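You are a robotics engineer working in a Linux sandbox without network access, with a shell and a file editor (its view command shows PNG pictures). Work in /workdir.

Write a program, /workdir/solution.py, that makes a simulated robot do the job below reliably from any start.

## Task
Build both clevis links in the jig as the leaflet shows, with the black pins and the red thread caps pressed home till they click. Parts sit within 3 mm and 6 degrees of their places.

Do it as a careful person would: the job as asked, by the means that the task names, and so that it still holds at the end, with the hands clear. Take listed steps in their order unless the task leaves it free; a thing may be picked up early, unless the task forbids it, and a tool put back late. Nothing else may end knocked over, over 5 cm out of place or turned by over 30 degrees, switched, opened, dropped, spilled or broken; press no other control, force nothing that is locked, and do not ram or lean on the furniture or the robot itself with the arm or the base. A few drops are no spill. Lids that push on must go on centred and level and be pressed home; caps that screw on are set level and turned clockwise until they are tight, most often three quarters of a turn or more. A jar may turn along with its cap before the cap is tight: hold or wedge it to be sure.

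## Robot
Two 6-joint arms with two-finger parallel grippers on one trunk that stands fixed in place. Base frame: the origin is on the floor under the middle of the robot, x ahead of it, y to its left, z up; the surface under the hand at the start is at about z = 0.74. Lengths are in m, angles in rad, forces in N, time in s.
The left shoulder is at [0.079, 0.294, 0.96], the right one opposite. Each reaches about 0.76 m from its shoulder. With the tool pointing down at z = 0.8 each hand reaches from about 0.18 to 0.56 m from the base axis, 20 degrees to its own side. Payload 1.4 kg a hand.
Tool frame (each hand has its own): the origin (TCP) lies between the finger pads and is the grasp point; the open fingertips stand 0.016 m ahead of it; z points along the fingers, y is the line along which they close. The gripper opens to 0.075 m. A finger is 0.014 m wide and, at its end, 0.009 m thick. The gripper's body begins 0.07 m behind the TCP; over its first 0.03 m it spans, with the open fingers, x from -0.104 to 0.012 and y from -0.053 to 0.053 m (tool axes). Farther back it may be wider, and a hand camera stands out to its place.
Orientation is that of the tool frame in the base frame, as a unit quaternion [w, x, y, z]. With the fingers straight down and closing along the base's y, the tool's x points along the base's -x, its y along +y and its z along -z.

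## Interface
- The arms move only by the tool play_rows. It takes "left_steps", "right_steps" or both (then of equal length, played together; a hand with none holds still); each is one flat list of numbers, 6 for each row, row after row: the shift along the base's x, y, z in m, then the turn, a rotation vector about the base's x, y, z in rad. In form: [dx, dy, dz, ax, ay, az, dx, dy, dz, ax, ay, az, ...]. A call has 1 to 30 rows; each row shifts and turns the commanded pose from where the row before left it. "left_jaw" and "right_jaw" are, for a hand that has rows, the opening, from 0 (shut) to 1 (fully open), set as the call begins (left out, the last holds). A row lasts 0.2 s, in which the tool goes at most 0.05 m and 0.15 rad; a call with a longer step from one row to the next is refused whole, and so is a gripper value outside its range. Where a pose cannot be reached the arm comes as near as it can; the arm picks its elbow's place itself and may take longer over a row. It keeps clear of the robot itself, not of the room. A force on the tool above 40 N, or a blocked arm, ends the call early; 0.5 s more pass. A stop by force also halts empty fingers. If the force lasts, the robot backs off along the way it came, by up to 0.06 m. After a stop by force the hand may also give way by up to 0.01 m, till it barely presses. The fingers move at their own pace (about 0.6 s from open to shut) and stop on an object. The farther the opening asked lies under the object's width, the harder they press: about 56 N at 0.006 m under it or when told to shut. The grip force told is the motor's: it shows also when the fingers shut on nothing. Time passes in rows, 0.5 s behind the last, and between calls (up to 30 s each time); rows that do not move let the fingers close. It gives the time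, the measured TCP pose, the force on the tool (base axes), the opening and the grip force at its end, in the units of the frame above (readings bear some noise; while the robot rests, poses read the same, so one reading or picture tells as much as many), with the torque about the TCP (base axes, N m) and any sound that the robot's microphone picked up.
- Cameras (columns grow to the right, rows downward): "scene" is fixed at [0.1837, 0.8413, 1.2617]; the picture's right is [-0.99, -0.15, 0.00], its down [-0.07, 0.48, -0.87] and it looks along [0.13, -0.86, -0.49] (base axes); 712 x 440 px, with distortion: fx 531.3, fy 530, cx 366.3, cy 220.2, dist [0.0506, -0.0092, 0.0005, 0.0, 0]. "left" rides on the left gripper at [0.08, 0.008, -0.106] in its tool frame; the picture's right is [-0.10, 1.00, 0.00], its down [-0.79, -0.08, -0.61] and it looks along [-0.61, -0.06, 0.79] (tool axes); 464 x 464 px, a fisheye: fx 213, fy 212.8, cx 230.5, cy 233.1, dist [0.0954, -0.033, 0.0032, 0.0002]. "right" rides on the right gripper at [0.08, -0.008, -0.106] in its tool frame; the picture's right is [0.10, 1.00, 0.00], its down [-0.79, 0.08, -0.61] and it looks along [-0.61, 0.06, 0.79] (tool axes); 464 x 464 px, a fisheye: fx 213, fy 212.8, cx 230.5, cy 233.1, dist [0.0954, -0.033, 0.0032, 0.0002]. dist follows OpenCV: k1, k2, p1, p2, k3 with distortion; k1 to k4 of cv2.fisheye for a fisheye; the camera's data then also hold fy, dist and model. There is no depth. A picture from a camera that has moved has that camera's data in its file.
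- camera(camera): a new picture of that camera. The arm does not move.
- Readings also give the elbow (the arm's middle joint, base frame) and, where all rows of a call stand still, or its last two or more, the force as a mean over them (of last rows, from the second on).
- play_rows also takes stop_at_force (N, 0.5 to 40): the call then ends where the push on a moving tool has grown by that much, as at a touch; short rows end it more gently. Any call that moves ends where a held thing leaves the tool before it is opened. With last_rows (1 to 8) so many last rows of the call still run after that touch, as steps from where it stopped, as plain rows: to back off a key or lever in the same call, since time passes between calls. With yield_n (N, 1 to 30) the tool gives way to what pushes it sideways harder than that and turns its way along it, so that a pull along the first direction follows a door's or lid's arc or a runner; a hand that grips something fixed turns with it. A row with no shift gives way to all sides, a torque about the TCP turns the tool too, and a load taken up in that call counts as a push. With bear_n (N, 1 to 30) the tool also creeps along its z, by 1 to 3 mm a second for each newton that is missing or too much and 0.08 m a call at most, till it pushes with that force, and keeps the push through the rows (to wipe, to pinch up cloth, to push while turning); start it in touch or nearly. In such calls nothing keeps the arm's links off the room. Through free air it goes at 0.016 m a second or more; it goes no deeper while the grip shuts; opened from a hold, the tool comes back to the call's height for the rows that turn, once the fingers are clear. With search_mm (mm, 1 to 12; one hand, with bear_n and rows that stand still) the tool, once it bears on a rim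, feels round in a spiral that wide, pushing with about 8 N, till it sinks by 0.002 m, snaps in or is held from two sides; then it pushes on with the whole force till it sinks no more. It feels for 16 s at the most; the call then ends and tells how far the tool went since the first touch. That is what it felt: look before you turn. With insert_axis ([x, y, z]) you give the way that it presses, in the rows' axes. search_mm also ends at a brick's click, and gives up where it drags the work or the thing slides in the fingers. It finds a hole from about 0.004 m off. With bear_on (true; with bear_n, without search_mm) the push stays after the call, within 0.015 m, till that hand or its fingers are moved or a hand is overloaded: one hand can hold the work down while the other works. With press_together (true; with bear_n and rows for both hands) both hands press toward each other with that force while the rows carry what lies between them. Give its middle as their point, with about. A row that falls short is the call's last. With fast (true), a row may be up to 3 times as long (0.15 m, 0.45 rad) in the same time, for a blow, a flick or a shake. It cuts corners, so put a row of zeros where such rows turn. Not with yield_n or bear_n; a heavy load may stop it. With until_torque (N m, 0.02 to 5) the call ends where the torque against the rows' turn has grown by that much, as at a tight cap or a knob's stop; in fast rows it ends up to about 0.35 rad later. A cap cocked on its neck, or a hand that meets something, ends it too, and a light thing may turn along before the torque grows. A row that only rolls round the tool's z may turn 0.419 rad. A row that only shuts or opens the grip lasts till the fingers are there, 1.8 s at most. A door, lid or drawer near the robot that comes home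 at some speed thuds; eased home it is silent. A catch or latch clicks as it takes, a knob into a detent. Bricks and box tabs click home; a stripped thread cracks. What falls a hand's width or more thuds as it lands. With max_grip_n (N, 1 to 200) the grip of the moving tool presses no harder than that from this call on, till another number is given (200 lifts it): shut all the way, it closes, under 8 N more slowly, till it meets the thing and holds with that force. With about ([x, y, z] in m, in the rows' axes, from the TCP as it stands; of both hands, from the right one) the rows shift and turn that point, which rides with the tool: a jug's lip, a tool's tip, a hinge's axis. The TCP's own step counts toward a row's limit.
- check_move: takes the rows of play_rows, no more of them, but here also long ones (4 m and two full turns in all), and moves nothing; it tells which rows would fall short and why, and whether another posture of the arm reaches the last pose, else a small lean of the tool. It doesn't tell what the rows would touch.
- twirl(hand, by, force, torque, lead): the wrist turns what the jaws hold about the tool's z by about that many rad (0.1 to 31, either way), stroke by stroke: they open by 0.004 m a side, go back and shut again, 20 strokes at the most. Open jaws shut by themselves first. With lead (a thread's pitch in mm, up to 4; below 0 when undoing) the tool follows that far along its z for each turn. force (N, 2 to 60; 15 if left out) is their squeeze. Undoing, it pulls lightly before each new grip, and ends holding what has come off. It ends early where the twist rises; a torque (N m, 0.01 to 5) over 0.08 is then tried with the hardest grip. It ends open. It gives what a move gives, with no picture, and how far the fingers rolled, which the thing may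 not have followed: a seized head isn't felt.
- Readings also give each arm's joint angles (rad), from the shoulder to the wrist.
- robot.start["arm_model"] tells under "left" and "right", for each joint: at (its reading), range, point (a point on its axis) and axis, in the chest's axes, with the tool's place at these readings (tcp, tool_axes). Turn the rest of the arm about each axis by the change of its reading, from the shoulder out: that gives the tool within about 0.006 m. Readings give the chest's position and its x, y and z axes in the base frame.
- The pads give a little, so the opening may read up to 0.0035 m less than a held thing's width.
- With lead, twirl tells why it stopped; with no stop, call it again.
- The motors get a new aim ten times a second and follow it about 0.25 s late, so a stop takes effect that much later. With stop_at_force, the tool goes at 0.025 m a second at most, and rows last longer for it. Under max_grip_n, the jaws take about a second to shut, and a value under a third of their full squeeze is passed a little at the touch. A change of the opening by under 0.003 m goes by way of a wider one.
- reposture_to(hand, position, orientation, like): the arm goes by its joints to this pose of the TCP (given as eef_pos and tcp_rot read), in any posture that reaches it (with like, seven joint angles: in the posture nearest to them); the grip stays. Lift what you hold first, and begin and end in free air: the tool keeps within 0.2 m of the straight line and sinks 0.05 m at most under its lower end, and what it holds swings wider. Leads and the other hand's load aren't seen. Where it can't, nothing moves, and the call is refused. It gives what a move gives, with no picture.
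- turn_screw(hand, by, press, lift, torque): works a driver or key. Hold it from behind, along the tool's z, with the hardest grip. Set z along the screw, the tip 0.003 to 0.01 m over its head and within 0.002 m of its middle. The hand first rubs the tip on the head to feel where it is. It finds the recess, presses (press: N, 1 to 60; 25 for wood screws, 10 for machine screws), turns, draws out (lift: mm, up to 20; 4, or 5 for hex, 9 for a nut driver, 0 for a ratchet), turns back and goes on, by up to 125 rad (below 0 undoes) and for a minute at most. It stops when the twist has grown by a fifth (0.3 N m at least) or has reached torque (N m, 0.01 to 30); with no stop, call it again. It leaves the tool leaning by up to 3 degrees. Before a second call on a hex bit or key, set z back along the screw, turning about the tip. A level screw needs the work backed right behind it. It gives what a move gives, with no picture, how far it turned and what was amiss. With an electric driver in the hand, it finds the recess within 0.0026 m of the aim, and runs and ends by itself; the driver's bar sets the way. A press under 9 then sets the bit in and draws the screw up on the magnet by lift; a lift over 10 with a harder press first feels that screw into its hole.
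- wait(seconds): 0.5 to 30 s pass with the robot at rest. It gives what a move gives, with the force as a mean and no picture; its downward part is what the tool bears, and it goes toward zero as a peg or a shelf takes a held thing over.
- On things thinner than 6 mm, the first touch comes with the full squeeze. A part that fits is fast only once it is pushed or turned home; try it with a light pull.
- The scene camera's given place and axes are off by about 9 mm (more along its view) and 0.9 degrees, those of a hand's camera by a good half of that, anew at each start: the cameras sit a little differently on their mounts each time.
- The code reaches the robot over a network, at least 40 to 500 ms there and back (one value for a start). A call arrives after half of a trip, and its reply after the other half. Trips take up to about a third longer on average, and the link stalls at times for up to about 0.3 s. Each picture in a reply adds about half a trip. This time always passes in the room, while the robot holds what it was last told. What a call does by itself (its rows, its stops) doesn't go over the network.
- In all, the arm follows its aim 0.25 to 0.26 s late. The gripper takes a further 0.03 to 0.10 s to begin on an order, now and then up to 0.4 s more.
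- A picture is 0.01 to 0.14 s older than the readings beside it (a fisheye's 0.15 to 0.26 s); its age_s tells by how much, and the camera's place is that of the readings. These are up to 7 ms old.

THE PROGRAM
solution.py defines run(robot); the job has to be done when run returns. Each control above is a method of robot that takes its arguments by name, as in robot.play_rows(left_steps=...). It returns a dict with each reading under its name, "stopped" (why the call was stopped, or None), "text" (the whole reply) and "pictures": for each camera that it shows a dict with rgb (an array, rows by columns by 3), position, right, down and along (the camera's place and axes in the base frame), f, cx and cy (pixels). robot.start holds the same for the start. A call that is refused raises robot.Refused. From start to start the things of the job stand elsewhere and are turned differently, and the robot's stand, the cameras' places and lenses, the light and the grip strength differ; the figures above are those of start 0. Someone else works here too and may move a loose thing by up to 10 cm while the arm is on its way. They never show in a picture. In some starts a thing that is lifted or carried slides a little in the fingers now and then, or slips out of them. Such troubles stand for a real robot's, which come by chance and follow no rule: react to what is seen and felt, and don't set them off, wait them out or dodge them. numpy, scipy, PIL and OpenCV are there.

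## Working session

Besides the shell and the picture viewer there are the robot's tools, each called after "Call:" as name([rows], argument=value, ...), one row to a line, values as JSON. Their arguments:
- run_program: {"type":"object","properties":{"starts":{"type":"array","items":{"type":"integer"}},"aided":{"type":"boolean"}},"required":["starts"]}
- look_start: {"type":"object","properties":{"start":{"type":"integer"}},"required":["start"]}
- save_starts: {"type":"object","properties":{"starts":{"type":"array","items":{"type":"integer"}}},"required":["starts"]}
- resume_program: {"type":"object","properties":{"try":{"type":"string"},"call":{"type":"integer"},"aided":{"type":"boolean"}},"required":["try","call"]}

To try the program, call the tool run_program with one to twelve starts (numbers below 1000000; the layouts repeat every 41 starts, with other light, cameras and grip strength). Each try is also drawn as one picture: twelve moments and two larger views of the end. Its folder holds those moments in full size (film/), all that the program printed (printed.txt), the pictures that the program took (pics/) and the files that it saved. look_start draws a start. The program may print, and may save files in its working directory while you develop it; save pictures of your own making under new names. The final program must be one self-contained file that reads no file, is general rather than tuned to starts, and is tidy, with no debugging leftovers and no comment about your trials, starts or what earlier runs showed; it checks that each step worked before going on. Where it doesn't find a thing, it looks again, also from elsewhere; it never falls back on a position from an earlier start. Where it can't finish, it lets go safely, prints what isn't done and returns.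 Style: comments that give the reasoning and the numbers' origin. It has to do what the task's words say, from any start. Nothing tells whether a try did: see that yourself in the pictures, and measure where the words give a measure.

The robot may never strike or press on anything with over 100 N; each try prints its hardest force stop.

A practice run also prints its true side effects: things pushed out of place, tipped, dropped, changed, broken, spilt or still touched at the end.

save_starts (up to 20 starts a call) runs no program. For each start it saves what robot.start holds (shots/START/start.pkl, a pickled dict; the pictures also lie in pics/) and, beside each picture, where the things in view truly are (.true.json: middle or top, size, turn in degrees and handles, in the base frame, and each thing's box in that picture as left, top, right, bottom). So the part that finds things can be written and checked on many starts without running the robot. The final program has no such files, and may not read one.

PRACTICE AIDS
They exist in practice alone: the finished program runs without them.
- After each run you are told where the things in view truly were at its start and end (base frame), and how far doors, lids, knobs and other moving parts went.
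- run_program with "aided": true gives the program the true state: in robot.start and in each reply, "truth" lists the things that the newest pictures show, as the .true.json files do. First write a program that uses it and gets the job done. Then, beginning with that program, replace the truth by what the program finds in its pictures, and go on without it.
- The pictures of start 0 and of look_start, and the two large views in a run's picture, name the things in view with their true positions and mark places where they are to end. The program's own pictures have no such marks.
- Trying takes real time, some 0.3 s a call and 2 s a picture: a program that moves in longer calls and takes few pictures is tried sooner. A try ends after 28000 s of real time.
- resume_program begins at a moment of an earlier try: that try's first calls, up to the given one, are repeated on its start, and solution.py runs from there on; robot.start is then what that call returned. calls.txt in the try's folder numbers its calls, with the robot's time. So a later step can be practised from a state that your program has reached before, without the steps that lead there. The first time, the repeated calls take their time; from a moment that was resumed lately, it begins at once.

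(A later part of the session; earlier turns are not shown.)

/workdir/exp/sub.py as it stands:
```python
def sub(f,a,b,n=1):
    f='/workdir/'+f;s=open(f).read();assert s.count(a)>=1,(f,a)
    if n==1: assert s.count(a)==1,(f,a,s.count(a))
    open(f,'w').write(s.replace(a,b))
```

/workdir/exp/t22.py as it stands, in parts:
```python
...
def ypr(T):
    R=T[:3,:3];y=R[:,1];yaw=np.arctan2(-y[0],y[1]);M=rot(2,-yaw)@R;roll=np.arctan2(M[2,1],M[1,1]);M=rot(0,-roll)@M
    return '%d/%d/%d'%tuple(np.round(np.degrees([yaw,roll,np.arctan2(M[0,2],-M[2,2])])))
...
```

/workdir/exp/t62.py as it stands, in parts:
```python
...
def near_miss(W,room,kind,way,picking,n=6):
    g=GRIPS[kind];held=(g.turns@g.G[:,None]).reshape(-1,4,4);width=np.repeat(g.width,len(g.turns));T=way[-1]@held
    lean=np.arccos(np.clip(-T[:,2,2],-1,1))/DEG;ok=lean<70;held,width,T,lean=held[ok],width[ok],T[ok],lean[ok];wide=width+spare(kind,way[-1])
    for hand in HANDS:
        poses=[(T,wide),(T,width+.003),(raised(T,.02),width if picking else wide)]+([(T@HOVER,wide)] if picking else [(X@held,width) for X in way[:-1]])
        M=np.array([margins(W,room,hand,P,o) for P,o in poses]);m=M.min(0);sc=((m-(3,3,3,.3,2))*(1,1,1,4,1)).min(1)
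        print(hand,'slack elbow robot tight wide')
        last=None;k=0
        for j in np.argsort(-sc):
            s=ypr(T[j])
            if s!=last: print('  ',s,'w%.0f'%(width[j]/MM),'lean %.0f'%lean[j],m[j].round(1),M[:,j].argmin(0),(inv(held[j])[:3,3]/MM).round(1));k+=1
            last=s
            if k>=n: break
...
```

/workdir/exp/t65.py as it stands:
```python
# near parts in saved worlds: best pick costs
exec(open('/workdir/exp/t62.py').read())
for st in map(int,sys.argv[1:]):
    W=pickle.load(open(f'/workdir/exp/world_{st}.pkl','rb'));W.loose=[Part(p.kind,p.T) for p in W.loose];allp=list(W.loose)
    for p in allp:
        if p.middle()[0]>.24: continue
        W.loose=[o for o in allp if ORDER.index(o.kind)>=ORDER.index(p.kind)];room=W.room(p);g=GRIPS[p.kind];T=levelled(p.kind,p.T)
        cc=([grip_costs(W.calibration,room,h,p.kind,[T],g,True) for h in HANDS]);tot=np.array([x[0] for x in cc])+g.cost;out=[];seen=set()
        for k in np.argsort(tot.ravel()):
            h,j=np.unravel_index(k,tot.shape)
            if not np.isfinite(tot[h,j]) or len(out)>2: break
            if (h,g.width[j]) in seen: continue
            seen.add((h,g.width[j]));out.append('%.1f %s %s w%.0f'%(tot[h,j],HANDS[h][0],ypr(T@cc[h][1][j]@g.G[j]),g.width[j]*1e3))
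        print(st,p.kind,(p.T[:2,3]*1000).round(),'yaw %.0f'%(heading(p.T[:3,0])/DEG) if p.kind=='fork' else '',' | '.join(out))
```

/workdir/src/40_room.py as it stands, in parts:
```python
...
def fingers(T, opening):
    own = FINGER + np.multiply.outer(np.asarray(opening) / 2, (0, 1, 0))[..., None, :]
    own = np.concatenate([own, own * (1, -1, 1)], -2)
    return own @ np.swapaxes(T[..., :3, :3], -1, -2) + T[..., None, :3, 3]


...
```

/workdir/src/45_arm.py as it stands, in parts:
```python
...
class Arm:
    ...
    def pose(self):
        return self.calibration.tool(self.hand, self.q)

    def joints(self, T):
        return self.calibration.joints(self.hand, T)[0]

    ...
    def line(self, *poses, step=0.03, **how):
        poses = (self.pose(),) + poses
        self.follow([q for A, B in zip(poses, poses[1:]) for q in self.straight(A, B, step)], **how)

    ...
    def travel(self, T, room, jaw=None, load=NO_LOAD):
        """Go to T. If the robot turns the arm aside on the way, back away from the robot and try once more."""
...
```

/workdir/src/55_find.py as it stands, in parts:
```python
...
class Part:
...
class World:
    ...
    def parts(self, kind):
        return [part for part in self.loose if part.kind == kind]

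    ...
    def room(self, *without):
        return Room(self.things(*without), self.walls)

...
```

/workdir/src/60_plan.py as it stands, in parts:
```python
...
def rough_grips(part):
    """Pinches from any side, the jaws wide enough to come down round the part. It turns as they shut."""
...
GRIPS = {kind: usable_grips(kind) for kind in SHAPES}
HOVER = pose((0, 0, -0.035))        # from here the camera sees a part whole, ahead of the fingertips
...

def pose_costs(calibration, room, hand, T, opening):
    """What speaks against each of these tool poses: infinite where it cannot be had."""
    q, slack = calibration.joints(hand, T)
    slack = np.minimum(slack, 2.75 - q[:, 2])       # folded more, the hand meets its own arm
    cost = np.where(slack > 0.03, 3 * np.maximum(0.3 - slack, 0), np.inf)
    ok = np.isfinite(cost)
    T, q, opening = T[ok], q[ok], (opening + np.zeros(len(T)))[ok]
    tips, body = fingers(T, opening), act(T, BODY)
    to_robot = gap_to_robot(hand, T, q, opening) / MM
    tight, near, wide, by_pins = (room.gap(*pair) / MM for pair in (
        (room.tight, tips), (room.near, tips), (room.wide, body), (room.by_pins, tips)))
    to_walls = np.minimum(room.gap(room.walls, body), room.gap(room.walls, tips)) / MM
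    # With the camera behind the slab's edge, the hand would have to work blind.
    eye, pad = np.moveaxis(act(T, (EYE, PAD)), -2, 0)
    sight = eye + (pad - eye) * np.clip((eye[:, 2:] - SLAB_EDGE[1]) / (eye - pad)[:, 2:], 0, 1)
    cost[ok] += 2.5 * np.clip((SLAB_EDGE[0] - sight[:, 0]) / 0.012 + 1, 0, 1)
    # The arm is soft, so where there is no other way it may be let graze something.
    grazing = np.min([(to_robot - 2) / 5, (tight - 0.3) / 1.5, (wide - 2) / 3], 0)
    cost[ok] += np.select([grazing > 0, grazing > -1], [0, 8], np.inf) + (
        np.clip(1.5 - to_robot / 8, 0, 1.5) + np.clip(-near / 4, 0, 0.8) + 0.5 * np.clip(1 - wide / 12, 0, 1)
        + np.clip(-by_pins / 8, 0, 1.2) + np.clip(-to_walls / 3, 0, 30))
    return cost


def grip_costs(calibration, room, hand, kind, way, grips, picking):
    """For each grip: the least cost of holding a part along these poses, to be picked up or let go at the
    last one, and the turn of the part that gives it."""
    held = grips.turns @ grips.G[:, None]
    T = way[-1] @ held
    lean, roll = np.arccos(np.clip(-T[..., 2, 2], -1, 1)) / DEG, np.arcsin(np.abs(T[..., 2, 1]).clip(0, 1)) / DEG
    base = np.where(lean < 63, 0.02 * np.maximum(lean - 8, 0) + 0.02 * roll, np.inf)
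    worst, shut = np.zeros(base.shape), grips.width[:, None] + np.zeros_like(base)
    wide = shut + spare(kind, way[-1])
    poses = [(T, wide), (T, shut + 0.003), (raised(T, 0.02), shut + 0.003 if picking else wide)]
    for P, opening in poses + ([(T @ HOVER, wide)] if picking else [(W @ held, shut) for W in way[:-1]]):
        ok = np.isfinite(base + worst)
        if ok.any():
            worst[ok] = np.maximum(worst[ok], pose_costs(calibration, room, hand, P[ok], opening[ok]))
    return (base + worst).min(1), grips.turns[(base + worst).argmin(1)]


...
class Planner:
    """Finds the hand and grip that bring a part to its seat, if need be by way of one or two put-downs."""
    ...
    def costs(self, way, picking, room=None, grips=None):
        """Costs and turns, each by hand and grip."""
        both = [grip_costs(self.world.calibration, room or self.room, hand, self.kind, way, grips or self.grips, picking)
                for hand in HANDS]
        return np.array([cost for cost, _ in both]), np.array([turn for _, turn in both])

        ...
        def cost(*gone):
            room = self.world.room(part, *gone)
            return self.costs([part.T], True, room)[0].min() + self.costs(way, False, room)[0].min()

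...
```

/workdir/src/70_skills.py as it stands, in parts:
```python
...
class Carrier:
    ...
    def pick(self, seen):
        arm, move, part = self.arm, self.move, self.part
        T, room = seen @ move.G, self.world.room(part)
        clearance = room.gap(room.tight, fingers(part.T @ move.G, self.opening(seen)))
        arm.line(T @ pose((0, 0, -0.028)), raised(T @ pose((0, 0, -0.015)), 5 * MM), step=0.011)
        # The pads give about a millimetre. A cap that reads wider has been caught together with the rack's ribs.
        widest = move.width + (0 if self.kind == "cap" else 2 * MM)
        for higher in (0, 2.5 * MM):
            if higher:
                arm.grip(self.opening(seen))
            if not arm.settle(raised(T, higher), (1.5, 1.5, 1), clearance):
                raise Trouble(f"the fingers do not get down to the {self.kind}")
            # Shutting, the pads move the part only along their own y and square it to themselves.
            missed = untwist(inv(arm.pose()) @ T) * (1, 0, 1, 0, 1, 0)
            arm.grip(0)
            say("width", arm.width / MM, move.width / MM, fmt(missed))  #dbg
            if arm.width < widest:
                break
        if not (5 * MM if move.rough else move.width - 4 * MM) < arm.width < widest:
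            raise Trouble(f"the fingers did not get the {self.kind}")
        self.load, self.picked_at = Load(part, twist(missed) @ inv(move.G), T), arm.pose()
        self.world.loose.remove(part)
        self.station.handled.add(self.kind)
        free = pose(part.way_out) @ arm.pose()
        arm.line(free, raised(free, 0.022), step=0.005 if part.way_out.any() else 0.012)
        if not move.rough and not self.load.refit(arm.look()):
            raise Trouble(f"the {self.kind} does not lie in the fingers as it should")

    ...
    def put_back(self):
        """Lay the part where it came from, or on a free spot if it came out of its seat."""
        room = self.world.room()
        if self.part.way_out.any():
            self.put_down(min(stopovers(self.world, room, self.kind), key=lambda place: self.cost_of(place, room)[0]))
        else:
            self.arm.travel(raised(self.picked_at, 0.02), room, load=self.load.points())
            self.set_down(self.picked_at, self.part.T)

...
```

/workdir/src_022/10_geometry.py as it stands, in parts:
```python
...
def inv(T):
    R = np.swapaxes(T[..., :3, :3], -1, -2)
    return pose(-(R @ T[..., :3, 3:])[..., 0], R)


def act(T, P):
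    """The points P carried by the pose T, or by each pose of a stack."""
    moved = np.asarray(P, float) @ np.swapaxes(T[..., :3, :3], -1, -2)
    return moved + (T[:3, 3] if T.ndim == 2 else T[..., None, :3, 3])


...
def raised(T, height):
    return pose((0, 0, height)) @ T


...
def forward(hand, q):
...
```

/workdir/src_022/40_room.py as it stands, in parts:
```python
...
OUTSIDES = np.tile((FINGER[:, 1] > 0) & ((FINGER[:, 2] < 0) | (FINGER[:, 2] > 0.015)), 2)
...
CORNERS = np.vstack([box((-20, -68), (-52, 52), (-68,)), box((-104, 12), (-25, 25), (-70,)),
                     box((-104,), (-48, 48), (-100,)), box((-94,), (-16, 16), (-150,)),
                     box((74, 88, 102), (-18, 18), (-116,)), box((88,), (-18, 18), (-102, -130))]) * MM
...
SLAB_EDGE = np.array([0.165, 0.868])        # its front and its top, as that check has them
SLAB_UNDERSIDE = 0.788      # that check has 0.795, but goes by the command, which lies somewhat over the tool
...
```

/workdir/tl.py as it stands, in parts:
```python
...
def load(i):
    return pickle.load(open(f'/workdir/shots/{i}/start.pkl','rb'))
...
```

```bash
cd /workdir && export OMP_NUM_THREADS=1 && python3 - <<'E'
exec(open('/workdir/exp/t62.py').read())
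def world(st,kinds):
    W=pickle.load(open(f'/workdir/exp/world_{st}.pkl','rb'));W.loose=[Part(p.kind,p.T) for p in W.loose if p.kind in kinds];return W
W=world(38,('pin','cap','fork'));p=min(W.parts('fork'),key=lambda p:p.T[0,3]);W.loose=[o for o in W.loose if o.kind!='fork' or o is p]
print(p.T);P=Planner(W,'fork');g=rough_grips(p);c=P.costs([p.T],True,P.room,g)[0][0]
for j in np.argsort(c+g.cost)[:5]: print(c[j],g.cost[j],g.width[j],ypr(p.T@g.G[j]))
near_miss(W,W.room(p),'fork',[p.T],True,3)
GRIPS['fork']=g;near_miss(W,W.room(),'fork',[p.T],True,6)
E
```

```text
[[-0.2  -0.98 -0.02  0.18]
 [ 0.98 -0.2  -0.    0.27]
 [-0.   -0.02  1.    0.75]
 [ 0.    0.    0.    1.  ]]
10.04 1.65 0.066 -20/0/-35
10.04 1.9833333333333338 0.066 -20/0/-35
11.40813942260031 1.9833333333333338 0.066 -20/0/-28
inf 1.549999999999999 0.022 130/0/-35
inf 1.924999999999999 0.037 130/0/-35
left slack elbow robot tight wide
   12/0/-34 w70 lean 34 [62.4 45.   1.6  1.9 22.5] [3 2 2 0 0] [ -3.6 -22.6  12.6]
   12/0/-24 w70 lean 24 [60.  29.6  1.1  4.6 42.1] [0 0 2 0 0] [ -2.4 -22.6  10.4]
   102/29/30 w12 lean 41 [19.5 27.9  0.2 -0.1 44.9] [3 0 0 0 0] [43.6  0.  -8.9]
right slack elbow robot tight wide
   102/39/50 w12 lean 60 [ 12.  198.4 -12.5  -2.5  -6.8] [0 3 2 0 0] [ 35.6  -0.  -23.2]
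   102/29/45 w12 lean 52 [-10.4 208.2 -14.4  -0.1   9.2] [2 3 2 0 0] [ 38.8   0.  -20.5]
   102/29/50 w12 lean 56 [ 30.1 181.8 -14.6  -0.1  -3.2] [0 3 2 0 0] [ 38.8  -0.  -27. ]
left slack elbow robot tight wide
   -20/0/-28 w66 lean 28 [68.5 38.1 -0.9  2.7 21.5] [0 0 2 0 0] [-7.3 -8.5  7.9]
   -20/0/-35 w66 lean 35 [59.2 48.9 -1.   0.4  9.1] [3 2 2 0 0] [-8.4 -8.5 10.2]
   -20/0/-28 w66 lean 28 [66.6 36.2 -3.   2.7 21.5] [0 0 2 0 0] [-11.9 -17.    5.4]
   -30/0/-28 w52 lean 28 [67.1 36.7 -4.4  2.7 21.5] [0 0 2 0 0] [-8.5 -7.5  7.2]
   -20/0/-35 w52 lean 35 [59.2 48.9  1.4 -1.6  9.1] [3 2 2 0 0] [-8.4 -8.5 10.2]
   -30/0/-28 w66 lean 28 [69.6 39.2 -5.4  2.7 21.5] [0 0 2 0 0] [-2.6 -0.  10.4]
right slack elbow robot tight wide
   -40/0/-35 w52 lean 35 [  8.8 190.6 -10.9  -3.7   9.1] [0 3 0 0 0] [-4.1 -0.  13.2]
   -40/0/-28 w52 lean 28 [  6.8 213.7 -16.4   2.7  21.5] [0 3 0 0 0] [-9.6 -6.2  6.7]
   -40/0/-35 w66 lean 35 [  7.5 200.6 -17.9  -3.7   9.1] [0 3 0 0 0] [-10.5  -6.2   8.7]
   -50/0/-35 w52 lean 35 [-13.3 156.1 -18.3  -3.7   5.2] [0 3 0 0 0] [-4.1  0.  13.2]
   -40/0/-35 w66 lean 35 [  6.2 213.2 -18.8  -1.9   9.1] [0 3 2 0 0] [-16.9 -12.4   4.2]
   -50/0/-28 w52 lean 28 [-12.9 167.5 -19.2   2.7  17.6] [0 3 0 0 0] [-2.6  0.  10.4]
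```

```bash
cd /workdir && export OMP_NUM_THREADS=1 && python3 - <<'E'
exec(open('/workdir/exp/t62.py').read())
def world(st,kinds):
    W=pickle.load(open(f'/workdir/exp/world_{st}.pkl','rb'));W.loose=[Part(p.kind,p.T) for p in W.loose if p.kind in kinds];return W
W=world(38,('pin','cap','fork'));p=min(W.parts('fork'),key=lambda p:p.T[0,3]);W.loose=[o for o in W.loose if o.kind!='fork' or o is p]
P=Planner(W,'fork');g=rough_grips(p);c=P.costs([p.T],True,P.room,g)[0][0];j=np.argmin(c+g.cost);T=p.T@g.G[j]
for X in (T,raised(T,.02)):
  q=W.calibration.joints('left',X)[0]
  for at in (X,forward('left',q)):
    Q=np.vstack([act(at,CORNERS),fingers(at,.074)[OUTSIDES]]);d=np.maximum((Q[:,::2]-SLAB_EDGE).max(1),SLAB_UNDERSIDE-Q[:,2]);i=d.argmin();print(at[:3,3]*1e3,d[i]*1e3,Q[i]*1e3,act(inv(at),Q[i])*1e3)
E
grep -h "would meet" runs/02[02]_start*/log.txt | sed 's/.*row [0-9]*: //' | cut -c1-90 | sed 's/[0-9.]\+/N/g' | sort | uniq -c | sort -rn | head -5
```

```text
[184.15 287.82 765.18] 6.607240770441947 [171.61 234.91 786.39] [  7. -54. -21.]
[178.4  287.79 760.71] 4.8236742876876235 [169.82 229.92 790.55] [  7. -58. -30.]
[184.15 287.82 785.18] 0.7196332019152041 [165.72 245.57 793.29] [  7. -46.  -5.]
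[178.64 287.75 780.58] -1.5742180374277437 [160.58 245.53 789.57] [  7. -46.  -5.]
     72 the arm would meet the robot's body; short by N m and N rad)"]
      1 the arm would meet the other arm; short by N m and N rad)']
```

```bash
cd /workdir && export OMP_NUM_THREADS=1 && python3 - <<'E'
exec(open('/workdir/exp/sub.py').read())
P='src/60_plan.py'
sub(P,'''    poses = [(T, wide), (T, shut + 0.003), (raised(T, 0.02), shut + 0.003 if picking else wide)]
    for P, opening in poses + ([(T @ HOVER, wide)] if picking else [(W @ held, shut) for W in way[:-1]]):
''','''    if picking:
        on_the_way = [(T @ HOVER, wide), (lifted(T), shut + 0.003)]
    else:
        on_the_way = [(W @ held, shut) for W in way[:-1]] + [(raised(T, 0.02), wide)]
    for P, opening in [(T, wide), (T, shut + 0.003)] + on_the_way:
''')
sub(P,'''def pose_costs(''','''def lifted(T):
    """Where the hand first takes a part that it has gripped at T: up, and near the slab also away from it."""
    return pose(np.multiply.outer(np.clip((0.23 - T[..., 0, 3]) / 2, 0, 0.015), (1, 0, 0))) @ raised(T, 0.021)


def pose_costs(''')
sub('src/70_skills.py','arm.line(free, raised(free, 0.022), step','arm.line(free, lifted(free), step')
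sub('src/70_skills.py','self.arm.travel(raised(self.picked_at, 0.02), room,','self.arm.travel(lifted(self.picked_at), room,')
sub('exp/t62.py','(raised(T,.02),width if picking else wide)','((lifted(T),width+.003) if picking else (raised(T,.02),wide))')
E
(python3 exp/t22.py 14 38 > /tmp/a.txt 2>&1 & python3 exp/t65.py 0 11 12 14 18 25 27 34 38 > /tmp/b.txt 2>&1; wait; cat /tmp/a.txt /tmp/b.txt); ./build.sh exp/e13.py; python3 exp/mock.py 14 0 2>&1 | tail -12 | cut -c1-200
```

```text
load 2.680129051208496 {'blue': 563, 'green': 558, 'bush': 57, 'fork': 796, 'pin': 69, 'cap': 414}
14 jig [0.24 0.05] 21 moves 42s
    greeng+0 l 5.1 w18 0.46,0.06 -100/0/0>-90/0/0 via 0.43,0.03,0.744
    forkg+1 l 2.8 w12 0.28,0.36 55/20/1>90/20/0
    forkg-1 l ROUGH 3.6 w66 0.19,0.31 -10/0/-35>-10/0/-35 via 0.38,0.22,0.752
    forkg-1 l 5.3 w24 0.38,0.22 -60/1/0>-120/0/0 via 0.38,0.22,0.752
    forkg-1 l 3.3 w12 0.38,0.22 60/-20/0>-90/-20/0
38 jig [0.24 0.05] 20 moves 32s
    greeng+0 l 5.0 w18 0.50,0.28 66/1/0>-60/0/0 via 0.49,0.19,0.744
    forkg+1 l 2.7 w12 0.26,0.24 90/20/0>90/20/0
    forkg-1 l 6.7 w70 0.18,0.27 12/0/-34>-90/0/-35 via 0.38,0.22,0.752
    forkg-1 l 2.1 w12 0.38,0.22 0/-20/0>-90/-20/0
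    capg+1 l 3.8 w16 0.39,-0.17 -3/-10/12>-90/-20/12
0 bush [ 186. -112.]  0.6 r 0/0/-38 w20 | 0.7 l 20/0/-30 w20
11 bush [ 231. -337.]  0.2 r -60/0/-10 w20 | 1.2 l -110/0/50 w20
11 bush [ 185. -118.]  0.6 r -20/0/-38 w20 | 3.2 l 0/0/-20 w20
11 fork [212. 269.] yaw 89 1.7 l 89/21/0 w12 | 2.3 r 89/21/45 w12
12 bush [ 211. -289.]  2.3 r 70/0/-20 w20 | 11.4 l -110/0/44 w20
12 bush [ 193. -126.]  4.0 r -10/0/-10 w20 | 4.1 l 0/0/-10 w20
14 bush [ 195. -175.]  1.9 r -60/0/-38 w20 | 6.1 l 40/0/-10 w20
14 fork [194. 307.] yaw 120 12.8 l -60/1/-35 w24
18 bush [ 203. -122.]  0.2 r -40/0/-20 w20 | 1.4 l 0/0/-20 w20
18 fork [213. 336.] yaw 108 1.6 l -72/-1/-35 w24 | 1.8 l 108/21/30 w12 | 3.0 l 18/0/-16 w70
25 bush [ 213. -253.]  0.2 r 40/0/-20 w20 | 0.7 l 40/0/-30 w20
25 fork [170. 296.] yaw 71 2.6 l 71/19/-15 w12 | 13.4 l -19/0/-24 w70
25 pin [ 221. -102.]  0.0 r -60/0/0 w17 | 0.0 l 40/0/-10 w17
27 bush [ 213. -333.]  0.2 r -20/0/-20 w20 | 10.1 l -110/0/50 w20
27 bush [187. -87.]  0.4 r -30/0/-30 w20 | 0.6 l 10/0/-30 w20
27 fork [200. 284.] yaw 100 2.2 l 100/20/30 w12 | 2.4 l 10/0/-35 w70
27 pin [ 215. -208.]  0.0 r -30/0/-10 w17 | 0.2 l 40/0/-10 w17
34 fork [214. 241.] yaw 100 1.9 l 99/20/20 w12 | 2.1 r 99/10/38 w12 | 11.7 l -80/0/-15 w24
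38 fork [184. 270.] yaw 102 11.6 l 102/29/20 w12
38 pin [ 238. -233.]  0.0 r 40/0/-10 w17 | 0.4 l -80/0/20 w17
38 pin [ 186. -331.]  0.4 r 0/0/-30 w17
14 undone [] sim 961 cpu 49 {'MOVE': 21, 'lookout': 21, 'first': 21, 'hover': 42, 'settle': 57, 'width': 21, 'held': 71, 'jig': 63, 'line_up': 19, 'advance': 38, 'press': 17, 'SEATED': 14, 'HOME': 18,
```

Call:
run_program(starts=[96,120,107,92,100,82,62,67,76,73,47,58], aided=true)

```text
start 96: the program ran to its end; ended at 1168 s after 643 calls; force stops 0; side effects: none; picture: runs/025_start96/film.png
truly, at the start (base frame, m): blue link bar middle [0.354, 0.059, 0.745], turned -88.0 degrees; bronze bush middle [0.194, -0.175, 0.745], turned -2.0 degrees; steel clevis fork middle [0.183, 0.327, 0.752], turned 120.0 degrees; bronze bush middle [0.56, -0.227, 0.745], turned -19.0 degrees; steel clevis fork middle [0.296, 0.261, 0.752], turned 98.0 degrees; green link bar middle [0.463, 0.056, 0.745], turned 80.0 degrees; bronze bush middle [0.318, -0.331, 0.745], turned 149.0 degrees; steel clevis fork middle [0.366, 0.313, 0.752], turned 100.0 degrees; bronze bush middle [0.488, -0.324, 0.745], turned 177.0 degrees; steel clevis fork middle [0.296, 0.377, 0.752], turned 54.0 degrees; black lock pin middle [0.321, -0.223, 0.761], turned 140.0 degrees; red thread cap middle [0.387, -0.13, 0.754], turned -90.0 degrees; black lock pin middle [0.248, -0.129, 0.761], turned 111.0 degrees; red thread cap middle [0.387, -0.17, 0.754], turned -90.0 degrees; black lock pin middle [0.427, -0.073, 0.761], turned -52.0 degrees; red thread cap middle [0.387, -0.21, 0.754], turned -90.0 degrees
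truly, at the end (base frame, m): blue link bar middle [0.285, 0.05, 0.763], turned -90.0 degrees; steel clevis fork middle [0.205, -0.021, 0.764], turned -85.0 degrees; steel clevis fork middle [0.285, 0.132, 0.764], turned 89.0 degrees; green link bar middle [0.205, 0.05, 0.763], turned 90.0 degrees; steel clevis fork middle [0.285, -0.033, 0.764], turned -90.0 degrees; steel clevis fork middle [0.205, 0.12, 0.764], turned 89.0 degrees; black lock pin middle [0.205, 0.002, 0.768], turned -92.0 degrees; red thread cap middle [0.286, 0.161, 0.764], turned 179.0 degrees; black lock pin middle [0.205, 0.098, 0.768], turned -149.0 degrees; red thread cap middle [0.206, 0.149, 0.764], turned 178.0 degrees; black lock pin middle [0.285, -0.01, 0.768], turned -133.0 degrees; red thread cap middle [0.206, -0.049, 0.764], turned 1.0 degrees; black lock pin middle [0.285, 0.11, 0.768], turned 142.0 degrees; red thread cap middle [0.285, -0.061, 0.764], turned 0.0 degrees; wooden pin board middle [0.415, -0.19, 0.755], turned -90.0 degrees; green air hose middle [0.355, 0.615, 0.743]
undone 0 bad 0 wall 1699

start 120: the program ran to its end; ended at 1283 s after 646 calls; force stops 0; side effects: none; picture: runs/025_start120/film.png
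truly, at the start (base frame, m): blue link bar middle [0.44, 0.105, 0.745], turned 168.0 degrees; bronze bush middle [0.328, -0.211, 0.745], turned 34.0 degrees; steel clevis fork middle [0.18, 0.294, 0.752], turned 101.0 degrees; bronze bush middle [0.326, -0.317, 0.745], turned 170.0 degrees; steel clevis fork middle [0.262, 0.263, 0.752], turned 90.0 degrees; green link bar middle [0.498, 0.281, 0.745], turned -114.0 degrees; bronze bush middle [0.399, 0.18, 0.745], turned -69.0 degrees; steel clevis fork middle [0.359, 0.264, 0.752], turned 102.0 degrees; bronze bush middle [0.431, 0.002, 0.745], turned 144.0 degrees; steel clevis fork middle [0.42, 0.291, 0.752], turned 84.0 degrees; black lock pin middle [0.536, -0.131, 0.761], turned 31.0 degrees; red thread cap middle [0.397, -0.126, 0.754], turned -93.0 degrees; black lock pin middle [0.24, -0.231, 0.761], turned 98.0 degrees; red thread cap middle [0.395, -0.165, 0.754], turned -93.0 degrees; black lock pin middle [0.187, -0.329, 0.761], turned 168.0 degrees; red thread cap middle [0.393, -0.205, 0.754], turned -93.0 degrees
truly, at the end (base frame, m): blue link bar middle [0.285, 0.05, 0.763], turned 90.0 degrees; steel clevis fork middle [0.205, -0.021, 0.764], turned -84.0 degrees; steel clevis fork middle [0.205, 0.12, 0.764], turned 92.0 degrees; green link bar middle [0.205, 0.05, 0.763], turned 90.0 degrees; steel clevis fork middle [0.285, 0.132, 0.764], turned 89.0 degrees; steel clevis fork middle [0.285, -0.033, 0.764], turned -91.0 degrees; black lock pin middle [0.285, -0.01, 0.768], turned -60.0 degrees; red thread cap middle [0.204, 0.148, 0.764], turned -179.0 degrees; black lock pin middle [0.205, 0.002, 0.768], turned 78.0 degrees; red thread cap middle [0.286, 0.161, 0.764], turned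 178.0 degrees; black lock pin middle [0.205, 0.098, 0.768], turned 129.0 degrees; red thread cap middle [0.284, -0.061, 0.764], turned -1.0 degrees; black lock pin middle [0.285, 0.11, 0.768], turned 100.0 degrees; red thread cap middle [0.206, -0.049, 0.764], turned 2.0 degrees; wooden pin board middle [0.423, -0.188, 0.755], turned -92.0 degrees; green plug middle [0.227, 0.59, 0.747], turned -90.0 degrees
undone 0 bad 0 wall 1785

start 107: the program ran to its end; ended at 1251 s after 755 calls; force stops 0; side effects: none; picture: runs/025_start107/film.png
truly, at the start (base frame, m): blue link bar middle [0.396, 0.061, 0.745], turned -96.0 degrees; bronze bush middle [0.463, -0.033, 0.745], turned 29.0 degrees; steel clevis fork middle [0.179, 0.316, 0.752], turned 71.0 degrees; bronze bush middle [0.515, -0.304, 0.745], turned 155.0 degrees; steel clevis fork middle [0.271, 0.287, 0.752], turned 119.0 degrees; green link bar middle [0.399, 0.374, 0.745], turned 15.0 degrees; bronze bush middle [0.3, -0.164, 0.745], turned 111.0 degrees; steel clevis fork middle [0.419, 0.191, 0.752], turned 61.0 degrees; bronze bush middle [0.214, -0.254, 0.745], turned -7.0 degrees; steel clevis fork middle [0.369, 0.287, 0.752], turned 112.0 degrees; black lock pin middle [0.367, -0.367, 0.761], turned -108.0 degrees; red thread cap middle [0.388, -0.091, 0.754], turned -99.0 degrees; black lock pin middle [0.518, -0.169, 0.761], turned -65.0 degrees; red thread cap middle [0.381, -0.131, 0.754], turned -99.0 degrees; black lock pin middle [0.221, -0.103, 0.761], turned 59.0 degrees; red thread cap middle [0.375, -0.17, 0.754], turned -99.0 degrees
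truly, at the end (base frame, m): blue link bar middle [0.285, 0.05, 0.763], turned -90.0 degrees; steel clevis fork middle [0.285, -0.033, 0.764], turned -90.0 degrees; steel clevis fork middle [0.205, 0.121, 0.764], turned 91.0 degrees; green link bar middle [0.205, 0.05, 0.763], turned -90.0 degrees; steel clevis fork middle [0.205, -0.021, 0.764], turned -86.0 degrees; steel clevis fork middle [0.285, 0.133, 0.764], turned 91.0 degrees; black lock pin middle [0.205, 0.002, 0.768], turned 43.0 degrees; red thread cap middle [0.204, 0.149, 0.764], turned -178.0 degrees; black lock pin middle [0.285, 0.11, 0.768], turned 175.0 degrees; red thread cap middle [0.285, 0.161, 0.764], turned -180.0 degrees; black lock pin middle [0.285, -0.01, 0.768], turned -112.0 degrees; red thread cap middle [0.285, -0.061, 0.764], turned 0.0 degrees; black lock pin middle [0.205, 0.098, 0.768], turned -149.0 degrees; red thread cap middle [0.206, -0.049, 0.764], turned 1.0 degrees; wooden pin board middle [0.406, -0.155, 0.755], turned -99.0 degrees
undone 0 bad 1 wall 1905

start 92: the program ran to its end; ended at 1650 s after 863 calls; force stops 0; side effects: none; picture: runs/025_start92/film.png
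truly, at the start (base frame, m): blue link bar middle [0.523, 0.08, 0.745], turned -68.0 degrees; bronze bush middle [0.51, -0.025, 0.745], turned -101.0 degrees; steel clevis fork middle [0.353, 0.302, 0.752], turned 107.0 degrees; bronze bush middle [0.299, -0.298, 0.745], turned -66.0 degrees; steel clevis fork middle [0.412, 0.302, 0.752], turned 88.0 degrees; green link bar middle [0.666, 0.039, 0.745], turned -88.0 degrees; bronze bush middle [0.742, -0.164, 0.745], turned 27.0 degrees; steel clevis fork middle [0.501, 0.325, 0.752], turned 108.0 degrees; bronze bush middle [0.568, -0.357, 0.745], turned 19.0 degrees; steel clevis fork middle [0.516, 0.215, 0.752], turned 85.0 degrees; black lock pin middle [0.556, 0.281, 0.761], turned 134.0 degrees; red thread cap middle [0.497, -0.133, 0.754], turned -84.0 degrees; black lock pin middle [0.56, 0.014, 0.761], turned 90.0 degrees; red thread cap middle [0.501, -0.173, 0.754], turned -84.0 degrees; black lock pin middle [0.63, -0.12, 0.761], turned 52.0 degrees; red thread cap middle [0.506, -0.213, 0.754], turned -84.0 degrees
truly, at the end (base frame, m): blue link bar middle [0.435, 0.05, 0.763], turned -90.0 degrees; steel clevis fork middle [0.355, 0.12, 0.764], turned 91.0 degrees; steel clevis fork middle [0.435, -0.033, 0.764], turned -90.0 degrees; green link bar middle [0.355, 0.05, 0.763], turned -90.0 degrees; steel clevis fork middle [0.356, -0.021, 0.764], turned -81.0 degrees; steel clevis fork middle [0.435, 0.132, 0.764], turned 89.0 degrees; black lock pin middle [0.355, 0.002, 0.768], turned 83.0 degrees; red thread cap middle [0.356, 0.148, 0.764], turned 179.0 degrees; black lock pin middle [0.435, 0.11, 0.768], turned -138.0 degrees; red thread cap middle [0.435, -0.061, 0.764], turned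 0.0 degrees; black lock pin middle [0.435, -0.01, 0.768], turned -110.0 degrees; red thread cap middle [0.436, 0.161, 0.764], turned 179.0 degrees; black lock pin middle [0.355, 0.098, 0.768], turned 22.0 degrees; red thread cap middle [0.356, -0.049, 0.764], turned 1.0 degrees; wooden pin board middle [0.527, -0.191, 0.755], turned -83.0 degrees
undone 0 bad 3 wall 2340

start 100: the program ran to its end; ended at 1290 s after 715 calls; force stops 0; side effects: none; picture: runs/025_start100/film.png
truly, at the start (base frame, m): blue link bar middle [0.418, 0.263, 0.745], turned -176.0 degrees; bronze bush middle [0.45, 0.091, 0.745], turned -83.0 degrees; steel clevis fork middle [0.207, 0.36, 0.752], turned 108.0 degrees; bronze bush middle [0.49, 0.018, 0.745], turned 24.0 degrees; steel clevis fork middle [0.307, 0.369, 0.752], turned 103.0 degrees; green link bar middle [0.561, 0.274, 0.745], turned -111.0 degrees; bronze bush middle [0.34, -0.112, 0.745], turned 179.0 degrees; steel clevis fork middle [0.384, 0.37, 0.752], turned 91.0 degrees; bronze bush middle [0.203, -0.121, 0.745], turned -142.0 degrees; steel clevis fork middle [0.467, 0.356, 0.752], turned 62.0 degrees; black lock pin middle [0.52, 0.084, 0.761], turned 51.0 degrees; red thread cap middle [0.421, -0.106, 0.754], turned -98.0 degrees; black lock pin middle [0.644, -0.153, 0.761], turned 9.0 degrees; red thread cap middle [0.415, -0.145, 0.754], turned -98.0 degrees; black lock pin middle [0.301, -0.046, 0.761], turned -19.0 degrees; red thread cap middle [0.41, -0.185, 0.754], turned -98.0 degrees
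truly, at the end (base frame, m): blue link bar middle [0.335, 0.1, 0.763], turned 90.0 degrees; steel clevis fork middle [0.255, 0.171, 0.764], turned 89.0 degrees; steel clevis fork middle [0.335, 0.182, 0.764], turned -85.0 degrees; green link bar middle [0.255, 0.1, 0.763], turned 90.0 degrees; steel clevis fork middle [0.335, 0.017, 0.764], turned -90.0 degrees; steel clevis fork middle [0.255, 0.029, 0.764], turned -90.0 degrees; black lock pin middle [0.255, 0.052, 0.768], turned 74.0 degrees; red thread cap middle [0.256, 0.199, 0.764], turned 179.0 degrees; black lock pin middle [0.335, 0.16, 0.768], turned 178.0 degrees; red thread cap middle [0.334, 0.211, 0.764], turned -179.0 degrees; black lock pin middle [0.335, 0.04, 0.768], turned -150.0 degrees; red thread cap middle [0.335, -0.011, 0.764], turned 0.0 degrees; black lock pin middle [0.255, 0.148, 0.768], turned -178.0 degrees; red thread cap middle [0.255, 0.001, 0.764], turned 0.0 degrees; wooden pin board middle [0.44, -0.169, 0.755], turned -98.0 degrees
undone 0 bad 2 wall 1875

start 82: the program ran to its end; ended at 1193 s after 663 calls; force stops 0; side effects: none; picture: runs/025_start82/film.png
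truly, at the start (base frame, m): blue link bar middle [0.372, 0.054, 0.745], turned 81.0 degrees; bronze bush middle [0.304, -0.301, 0.745], turned 137.0 degrees; steel clevis fork middle [0.191, 0.321, 0.752], turned 68.0 degrees; bronze bush middle [0.187, -0.113, 0.745], turned -112.0 degrees; steel clevis fork middle [0.246, 0.347, 0.752], turned 87.0 degrees; green link bar middle [0.433, 0.268, 0.745], turned -134.0 degrees; bronze bush middle [0.505, 0.005, 0.745], turned 39.0 degrees; steel clevis fork middle [0.319, 0.361, 0.752], turned 128.0 degrees; bronze bush middle [0.266, -0.254, 0.745], turned 100.0 degrees; steel clevis fork middle [0.52, 0.208, 0.752], turned 98.0 degrees; black lock pin middle [0.317, -0.229, 0.761], turned 64.0 degrees; red thread cap middle [0.422, -0.078, 0.754], turned -86.0 degrees; black lock pin middle [0.473, 0.057, 0.761], turned -113.0 degrees; red thread cap middle [0.425, -0.118, 0.754], turned -86.0 degrees; black lock pin middle [0.591, -0.053, 0.748], turned 142.0 degrees; red thread cap middle [0.427, -0.158, 0.754], turned -86.0 degrees
truly, at the end (base frame, m): blue link bar middle [0.285, 0.1, 0.763], turned 90.0 degrees; steel clevis fork middle [0.206, 0.029, 0.764], turned -85.0 degrees; steel clevis fork middle [0.205, 0.17, 0.764], turned 90.0 degrees; green link bar middle [0.205, 0.1, 0.763], turned -90.0 degrees; steel clevis fork middle [0.285, 0.183, 0.764], turned 91.0 degrees; steel clevis fork middle [0.285, 0.017, 0.764], turned -87.0 degrees; black lock pin middle [0.285, 0.04, 0.768], turned 81.0 degrees; red thread cap middle [0.284, 0.211, 0.764], turned -179.0 degrees; black lock pin middle [0.205, 0.052, 0.768], turned -144.0 degrees; red thread cap middle [0.205, 0.199, 0.764], turned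 -180.0 degrees; black lock pin middle [0.205, 0.148, 0.768], turned 130.0 degrees; red thread cap middle [0.206, 0.001, 0.764], turned 1.0 degrees; black lock pin middle [0.285, 0.16, 0.768], turned -126.0 degrees; red thread cap middle [0.286, -0.011, 0.764], turned 1.0 degrees; wooden pin board middle [0.454, -0.135, 0.755], turned -87.0 degrees
undone 0 bad 0 wall 1707

start 62: the program ran to its end; ended at 1295 s after 705 calls; force stops 0; side effects: none; picture: runs/025_start62/film.png
truly, at the start (base frame, m): blue link bar middle [0.452, 0.208, 0.745], turned -104.0 degrees; bronze bush middle [0.485, 0.036, 0.745], turned 99.0 degrees; steel clevis fork middle [0.276, 0.381, 0.752], turned 101.0 degrees; bronze bush middle [0.217, -0.116, 0.745], turned -157.0 degrees; steel clevis fork middle [0.324, 0.414, 0.752], turned 93.0 degrees; green link bar middle [0.553, 0.282, 0.745], turned 101.0 degrees; bronze bush middle [0.55, -0.147, 0.745], turned -130.0 degrees; steel clevis fork middle [0.41, 0.433, 0.752], turned 116.0 degrees; bronze bush middle [0.286, -0.195, 0.745], turned 163.0 degrees; steel clevis fork middle [0.485, 0.346, 0.752], turned 90.0 degrees; black lock pin middle [0.634, -0.065, 0.761], turned -51.0 degrees; red thread cap middle [0.437, -0.03, 0.754], turned -90.0 degrees; black lock pin middle [0.548, 0.179, 0.761], turned 90.0 degrees; red thread cap middle [0.437, -0.07, 0.754], turned -90.0 degrees; black lock pin middle [0.403, 0.033, 0.761], turned 18.0 degrees; red thread cap middle [0.437, -0.11, 0.754], turned -90.0 degrees
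truly, at the end (base frame, m): blue link bar middle [0.335, 0.15, 0.763], turned 90.0 degrees; steel clevis fork middle [0.335, 0.233, 0.764], turned 91.0 degrees; steel clevis fork middle [0.255, 0.079, 0.764], turned -90.0 degrees; green link bar middle [0.255, 0.15, 0.763], turned -90.0 degrees; steel clevis fork middle [0.255, 0.221, 0.764], turned 90.0 degrees; steel clevis fork middle [0.335, 0.067, 0.764], turned -91.0 degrees; black lock pin middle [0.335, 0.09, 0.768], turned -101.0 degrees; red thread cap middle [0.334, 0.261, 0.764], turned -179.0 degrees; black lock pin middle [0.335, 0.21, 0.768], turned 179.0 degrees; red thread cap middle [0.255, 0.249, 0.764], turned 179.0 degrees; black lock pin middle [0.255, 0.102, 0.768], turned -33.0 degrees; red thread cap middle [0.334, 0.039, 0.764], turned -1.0 degrees; black lock pin middle [0.255, 0.198, 0.768], turned 35.0 degrees; red thread cap middle [0.256, 0.05, 0.764], turned 1.0 degrees
undone 0 bad 1 wall 1969

start 67: the program ran to its end; ended at 1234 s after 619 calls; force stops 0; side effects: none; picture: runs/025_start67/film.png
truly, at the start (base frame, m): blue link bar middle [0.391, 0.111, 0.745], turned -84.0 degrees; bronze bush middle [0.564, -0.357, 0.745], turned 145.0 degrees; steel clevis fork middle [0.225, 0.323, 0.752], turned 132.0 degrees; bronze bush middle [0.24, -0.126, 0.745], turned 160.0 degrees; steel clevis fork middle [0.299, 0.261, 0.752], turned 91.0 degrees; green link bar middle [0.534, 0.123, 0.745], turned 84.0 degrees; bronze bush middle [0.462, 0.014, 0.745], turned -62.0 degrees; steel clevis fork middle [0.397, 0.298, 0.752], turned 81.0 degrees; bronze bush middle [0.593, -0.187, 0.745], turned 10.0 degrees; steel clevis fork middle [0.479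, 0.254, 0.752], turned 82.0 degrees; black lock pin middle [0.473, -0.124, 0.761], turned -55.0 degrees; red thread cap middle [0.358, -0.218, 0.754], turned -109.0 degrees; black lock pin middle [0.428, -0.063, 0.761], turned -134.0 degrees; red thread cap middle [0.345, -0.256, 0.754], turned -109.0 degrees; black lock pin middle [0.467, -0.176, 0.761], turned -91.0 degrees; red thread cap middle [0.332, -0.294, 0.754], turned -109.0 degrees
truly, at the end (base frame, m): blue link bar middle [0.335, 0.05, 0.763], turned -90.0 degrees; steel clevis fork middle [0.335, 0.132, 0.764], turned 90.0 degrees; steel clevis fork middle [0.255, 0.12, 0.764], turned 90.0 degrees; green link bar middle [0.255, 0.05, 0.763], turned -90.0 degrees; steel clevis fork middle [0.335, -0.033, 0.764], turned -91.0 degrees; steel clevis fork middle [0.255, -0.021, 0.764], turned -90.0 degrees; black lock pin middle [0.335, 0.11, 0.768], turned -15.0 degrees; red thread cap middle [0.335, 0.161, 0.764], turned -180.0 degrees; black lock pin middle [0.335, -0.01, 0.768], turned 137.0 degrees; red thread cap middle [0.335, -0.061, 0.764], turned -1.0 degrees; black lock pin middle [0.255, 0.002, 0.768], turned -141.0 degrees; red thread cap middle [0.255, 0.149, 0.764], turned 180.0 degrees; black lock pin middle [0.255, 0.098, 0.768], turned -81.0 degrees; red thread cap middle [0.255, -0.049, 0.764], turned 0.0 degrees; wooden pin board middle [0.365, -0.284, 0.755], turned -109.0 degrees; green plug middle [0.277, 0.59, 0.747], turned -90.0 degrees
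undone 0 bad 0 wall 1728

start 76: the program ran to its end; ended at 1137 s after 575 calls; force stops 0; side effects: none; picture: runs/025_start76/film.png
truly, at the start (base frame, m): blue link bar middle [0.398, 0.125, 0.745], turned 92.0 degrees; bronze bush middle [0.264, -0.178, 0.745], turned -36.0 degrees; steel clevis fork middle [0.264, 0.37, 0.752], turned 108.0 degrees; bronze bush middle [0.223, -0.082, 0.745], turned 13.0 degrees; steel clevis fork middle [0.338, 0.405, 0.752], turned 102.0 degrees; green link bar middle [0.473, 0.253, 0.745], turned 65.0 degrees; bronze bush middle [0.309, -0.01, 0.745], turned -160.0 degrees; steel clevis fork middle [0.395, 0.394, 0.752], turned 90.0 degrees; bronze bush middle [0.473, -0.223, 0.745], turned 8.0 degrees; steel clevis fork middle [0.457, 0.441, 0.752], turned 54.0 degrees; black lock pin middle [0.256, -0.242, 0.761], turned -19.0 degrees; red thread cap middle [0.437, -0.03, 0.754], turned -90.0 degrees; black lock pin middle [0.566, -0.147, 0.761], turned -14.0 degrees; red thread cap middle [0.437, -0.07, 0.754], turned -90.0 degrees; black lock pin middle [0.444, 0.029, 0.761], turned -152.0 degrees; red thread cap middle [0.437, -0.11, 0.754], turned -90.0 degrees
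truly, at the end (base frame, m): blue link bar middle [0.335, 0.15, 0.763], turned 90.0 degrees; steel clevis fork middle [0.255, 0.221, 0.764], turned 86.0 degrees; steel clevis fork middle [0.335, 0.067, 0.764], turned -90.0 degrees; green link bar middle [0.255, 0.15, 0.763], turned -90.0 degrees; steel clevis fork middle [0.335, 0.232, 0.764], turned 90.0 degrees; steel clevis fork middle [0.255, 0.08, 0.764], turned -90.0 degrees; black lock pin middle [0.255, 0.102, 0.768], turned -69.0 degrees; red thread cap middle [0.256, 0.249, 0.764], turned 179.0 degrees; black lock pin middle [0.335, 0.09, 0.768], turned 25.0 degrees; red thread cap middle [0.336, 0.261, 0.764], turned 180.0 degrees; black lock pin middle [0.335, 0.21, 0.768], turned 47.0 degrees; red thread cap middle [0.335, 0.039, 0.764], turned 0.0 degrees; black lock pin middle [0.255, 0.198, 0.768], turned -12.0 degrees; red thread cap middle [0.255, 0.051, 0.764], turned 0.0 degrees; wooden pin board middle [0.465, -0.09, 0.755], turned -90.0 degrees
undone 0 bad 0 wall 1624

start 73: the program ran to its end; ended at 1222 s after 671 calls; force stops 0; side effects: none; picture: runs/025_start73/film.png
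truly, at the start (base frame, m): blue link bar middle [0.464, -0.004, 0.745], turned 150.0 degrees; bronze bush middle [0.27, -0.261, 0.745], turned 78.0 degrees; steel clevis fork middle [0.231, 0.264, 0.752], turned 103.0 degrees; bronze bush middle [0.402, -0.434, 0.745], turned -176.0 degrees; steel clevis fork middle [0.34, 0.196, 0.752], turned 73.0 degrees; green link bar middle [0.476, 0.141, 0.745], turned -2.0 degrees; bronze bush middle [0.298, -0.202, 0.745], turned -16.0 degrees; steel clevis fork middle [0.405, 0.232, 0.752], turned 83.0 degrees; bronze bush middle [0.57, -0.318, 0.745], turned 42.0 degrees; steel clevis fork middle [0.346, 0.333, 0.752], turned 67.0 degrees; black lock pin middle [0.447, 0.081, 0.761], turned -80.0 degrees; red thread cap middle [0.415, -0.104, 0.754], turned -98.0 degrees; black lock pin middle [0.544, -0.217, 0.761], turned -8.0 degrees; red thread cap middle [0.409, -0.144, 0.754], turned -98.0 degrees; black lock pin middle [0.337, -0.386, 0.761], turned 88.0 degrees; red thread cap middle [0.404, -0.183, 0.754], turned -98.0 degrees
truly, at the end (base frame, m): blue link bar middle [0.335, 0.0, 0.763], turned -90.0 degrees; steel clevis fork middle [0.255, 0.07, 0.764], turned 90.0 degrees; steel clevis fork middle [0.335, 0.083, 0.764], turned 91.0 degrees; green link bar middle [0.255, 0.0, 0.763], turned -90.0 degrees; steel clevis fork middle [0.334, -0.083, 0.764], turned -91.0 degrees; steel clevis fork middle [0.255, -0.071, 0.764], turned -84.0 degrees; black lock pin middle [0.335, -0.06, 0.768], turned -80.0 degrees; red thread cap middle [0.254, 0.099, 0.764], turned -179.0 degrees; black lock pin middle [0.255, -0.048, 0.768], turned 33.0 degrees; red thread cap middle [0.334, 0.111, 0.764], turned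 -179.0 degrees; black lock pin middle [0.255, 0.048, 0.768], turned 178.0 degrees; red thread cap middle [0.256, -0.099, 0.764], turned 1.0 degrees; black lock pin middle [0.335, 0.06, 0.768], turned 36.0 degrees; red thread cap middle [0.334, -0.111, 0.764], turned -1.0 degrees; wooden pin board middle [0.434, -0.167, 0.755], turned -98.0 degrees; green air hose middle [0.405, 0.565, 0.743]
undone 0 bad 1 wall 1810

start 47: the program ran to its end; ended at 1266 s after 690 calls; force stops 0; side effects: none; picture: runs/025_start47/film.png
truly, at the start (base frame, m): blue link bar middle [0.505, 0.111, 0.745], turned -88.0 degrees; bronze bush middle [0.658, -0.103, 0.745], turned -83.0 degrees; steel clevis fork middle [0.349, 0.362, 0.752], turned 122.0 degrees; bronze bush middle [0.471, -0.1, 0.745], turned 40.0 degrees; steel clevis fork middle [0.42, 0.309, 0.752], turned 80.0 degrees; green link bar middle [0.584, 0.209, 0.745], turned -72.0 degrees; bronze bush middle [0.482, -0.301, 0.745], turned 180.0 degrees; steel clevis fork middle [0.495, 0.253, 0.752], turned 102.0 degrees; bronze bush middle [0.636, -0.28, 0.745], turned 34.0 degrees; steel clevis fork middle [0.535, 0.362, 0.752], turned 117.0 degrees; black lock pin middle [0.655, -0.153, 0.761], turned 89.0 degrees; red thread cap middle [0.537, -0.08, 0.754], turned -90.0 degrees; black lock pin middle [0.423, -0.107, 0.761], turned 98.0 degrees; red thread cap middle [0.537, -0.12, 0.754], turned -90.0 degrees; black lock pin middle [0.384, -0.091, 0.761], turned 153.0 degrees; red thread cap middle [0.537, -0.16, 0.754], turned -90.0 degrees
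truly, at the end (base frame, m): blue link bar middle [0.435, 0.1, 0.763], turned -90.0 degrees; steel clevis fork middle [0.355, 0.029, 0.764], turned -83.0 degrees; steel clevis fork middle [0.435, 0.017, 0.764], turned -90.0 degrees; green link bar middle [0.355, 0.1, 0.763], turned -90.0 degrees; steel clevis fork middle [0.355, 0.17, 0.764], turned 89.0 degrees; steel clevis fork middle [0.436, 0.182, 0.764], turned 89.0 degrees; black lock pin middle [0.435, 0.16, 0.768], turned 129.0 degrees; red thread cap middle [0.356, 0.198, 0.764], turned 178.0 degrees; black lock pin middle [0.355, 0.052, 0.768], turned 99.0 degrees; red thread cap middle [0.436, 0.211, 0.764], turned 179.0 degrees; black lock pin middle [0.435, 0.04, 0.768], turned 163.0 degrees; red thread cap middle [0.356, 0.001, 0.764], turned 1.0 degrees; black lock pin middle [0.355, 0.148, 0.768], turned 35.0 degrees; red thread cap middle [0.435, -0.011, 0.764], turned 0.0 degrees
undone 0 bad 0 wall 1807

start 58: the program ran to its end; ended at 1347 s after 753 calls; force stops 1, the hardest at 40 N; side effects: none; picture: runs/025_start58/film.png
truly, at the start (base frame, m): blue link bar middle [0.628, 0.344, 0.745], turned 78.0 degrees; bronze bush middle [0.597, -0.316, 0.745], turned -151.0 degrees; steel clevis fork middle [0.336, 0.299, 0.752], turned 63.0 degrees; bronze bush middle [0.612, 0.005, 0.745], turned -127.0 degrees; steel clevis fork middle [0.423, 0.272, 0.752], turned 77.0 degrees; green link bar middle [0.591, 0.102, 0.745], turned -58.0 degrees; bronze bush middle [0.404, -0.179, 0.745], turned 169.0 degrees; steel clevis fork middle [0.505, 0.235, 0.752], turned 73.0 degrees; bronze bush middle [0.662, -0.21, 0.745], turned -95.0 degrees; steel clevis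 fork middle [0.556, 0.345, 0.752], turned 89.0 degrees; black lock pin middle [0.446, -0.117, 0.761], turned -9.0 degrees; red thread cap middle [0.537, -0.13, 0.754], turned -90.0 degrees; black lock pin middle [0.35, -0.127, 0.761], turned 14.0 degrees; red thread cap middle [0.537, -0.17, 0.754], turned -90.0 degrees; black lock pin middle [0.335, -0.351, 0.761], turned 19.0 degrees; red thread cap middle [0.537, -0.21, 0.754], turned -90.0 degrees
truly, at the end (base frame, m): blue link bar middle [0.435, 0.05, 0.763], turned -90.0 degrees; steel clevis fork middle [0.355, -0.021, 0.764], turned -90.0 degrees; steel clevis fork middle [0.434, -0.033, 0.764], turned -87.0 degrees; green link bar middle [0.355, 0.05, 0.763], turned -90.0 degrees; steel clevis fork middle [0.355, 0.12, 0.764], turned 89.0 degrees; steel clevis fork middle [0.435, 0.132, 0.764], turned 89.0 degrees; black lock pin middle [0.435, 0.11, 0.768], turned -90.0 degrees; red thread cap middle [0.356, 0.149, 0.764], turned 178.0 degrees; black lock pin middle [0.355, 0.098, 0.768], turned 34.0 degrees; red thread cap middle [0.436, 0.16, 0.764], turned 179.0 degrees; black lock pin middle [0.355, 0.002, 0.768], turned -52.0 degrees; red thread cap middle [0.356, -0.049, 0.764], turned 1.0 degrees; black lock pin middle [0.435, -0.01, 0.768], turned 52.0 degrees; red thread cap middle [0.434, -0.061, 0.764], turned -1.0 degrees
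undone 0 bad 1 wall 1928
```

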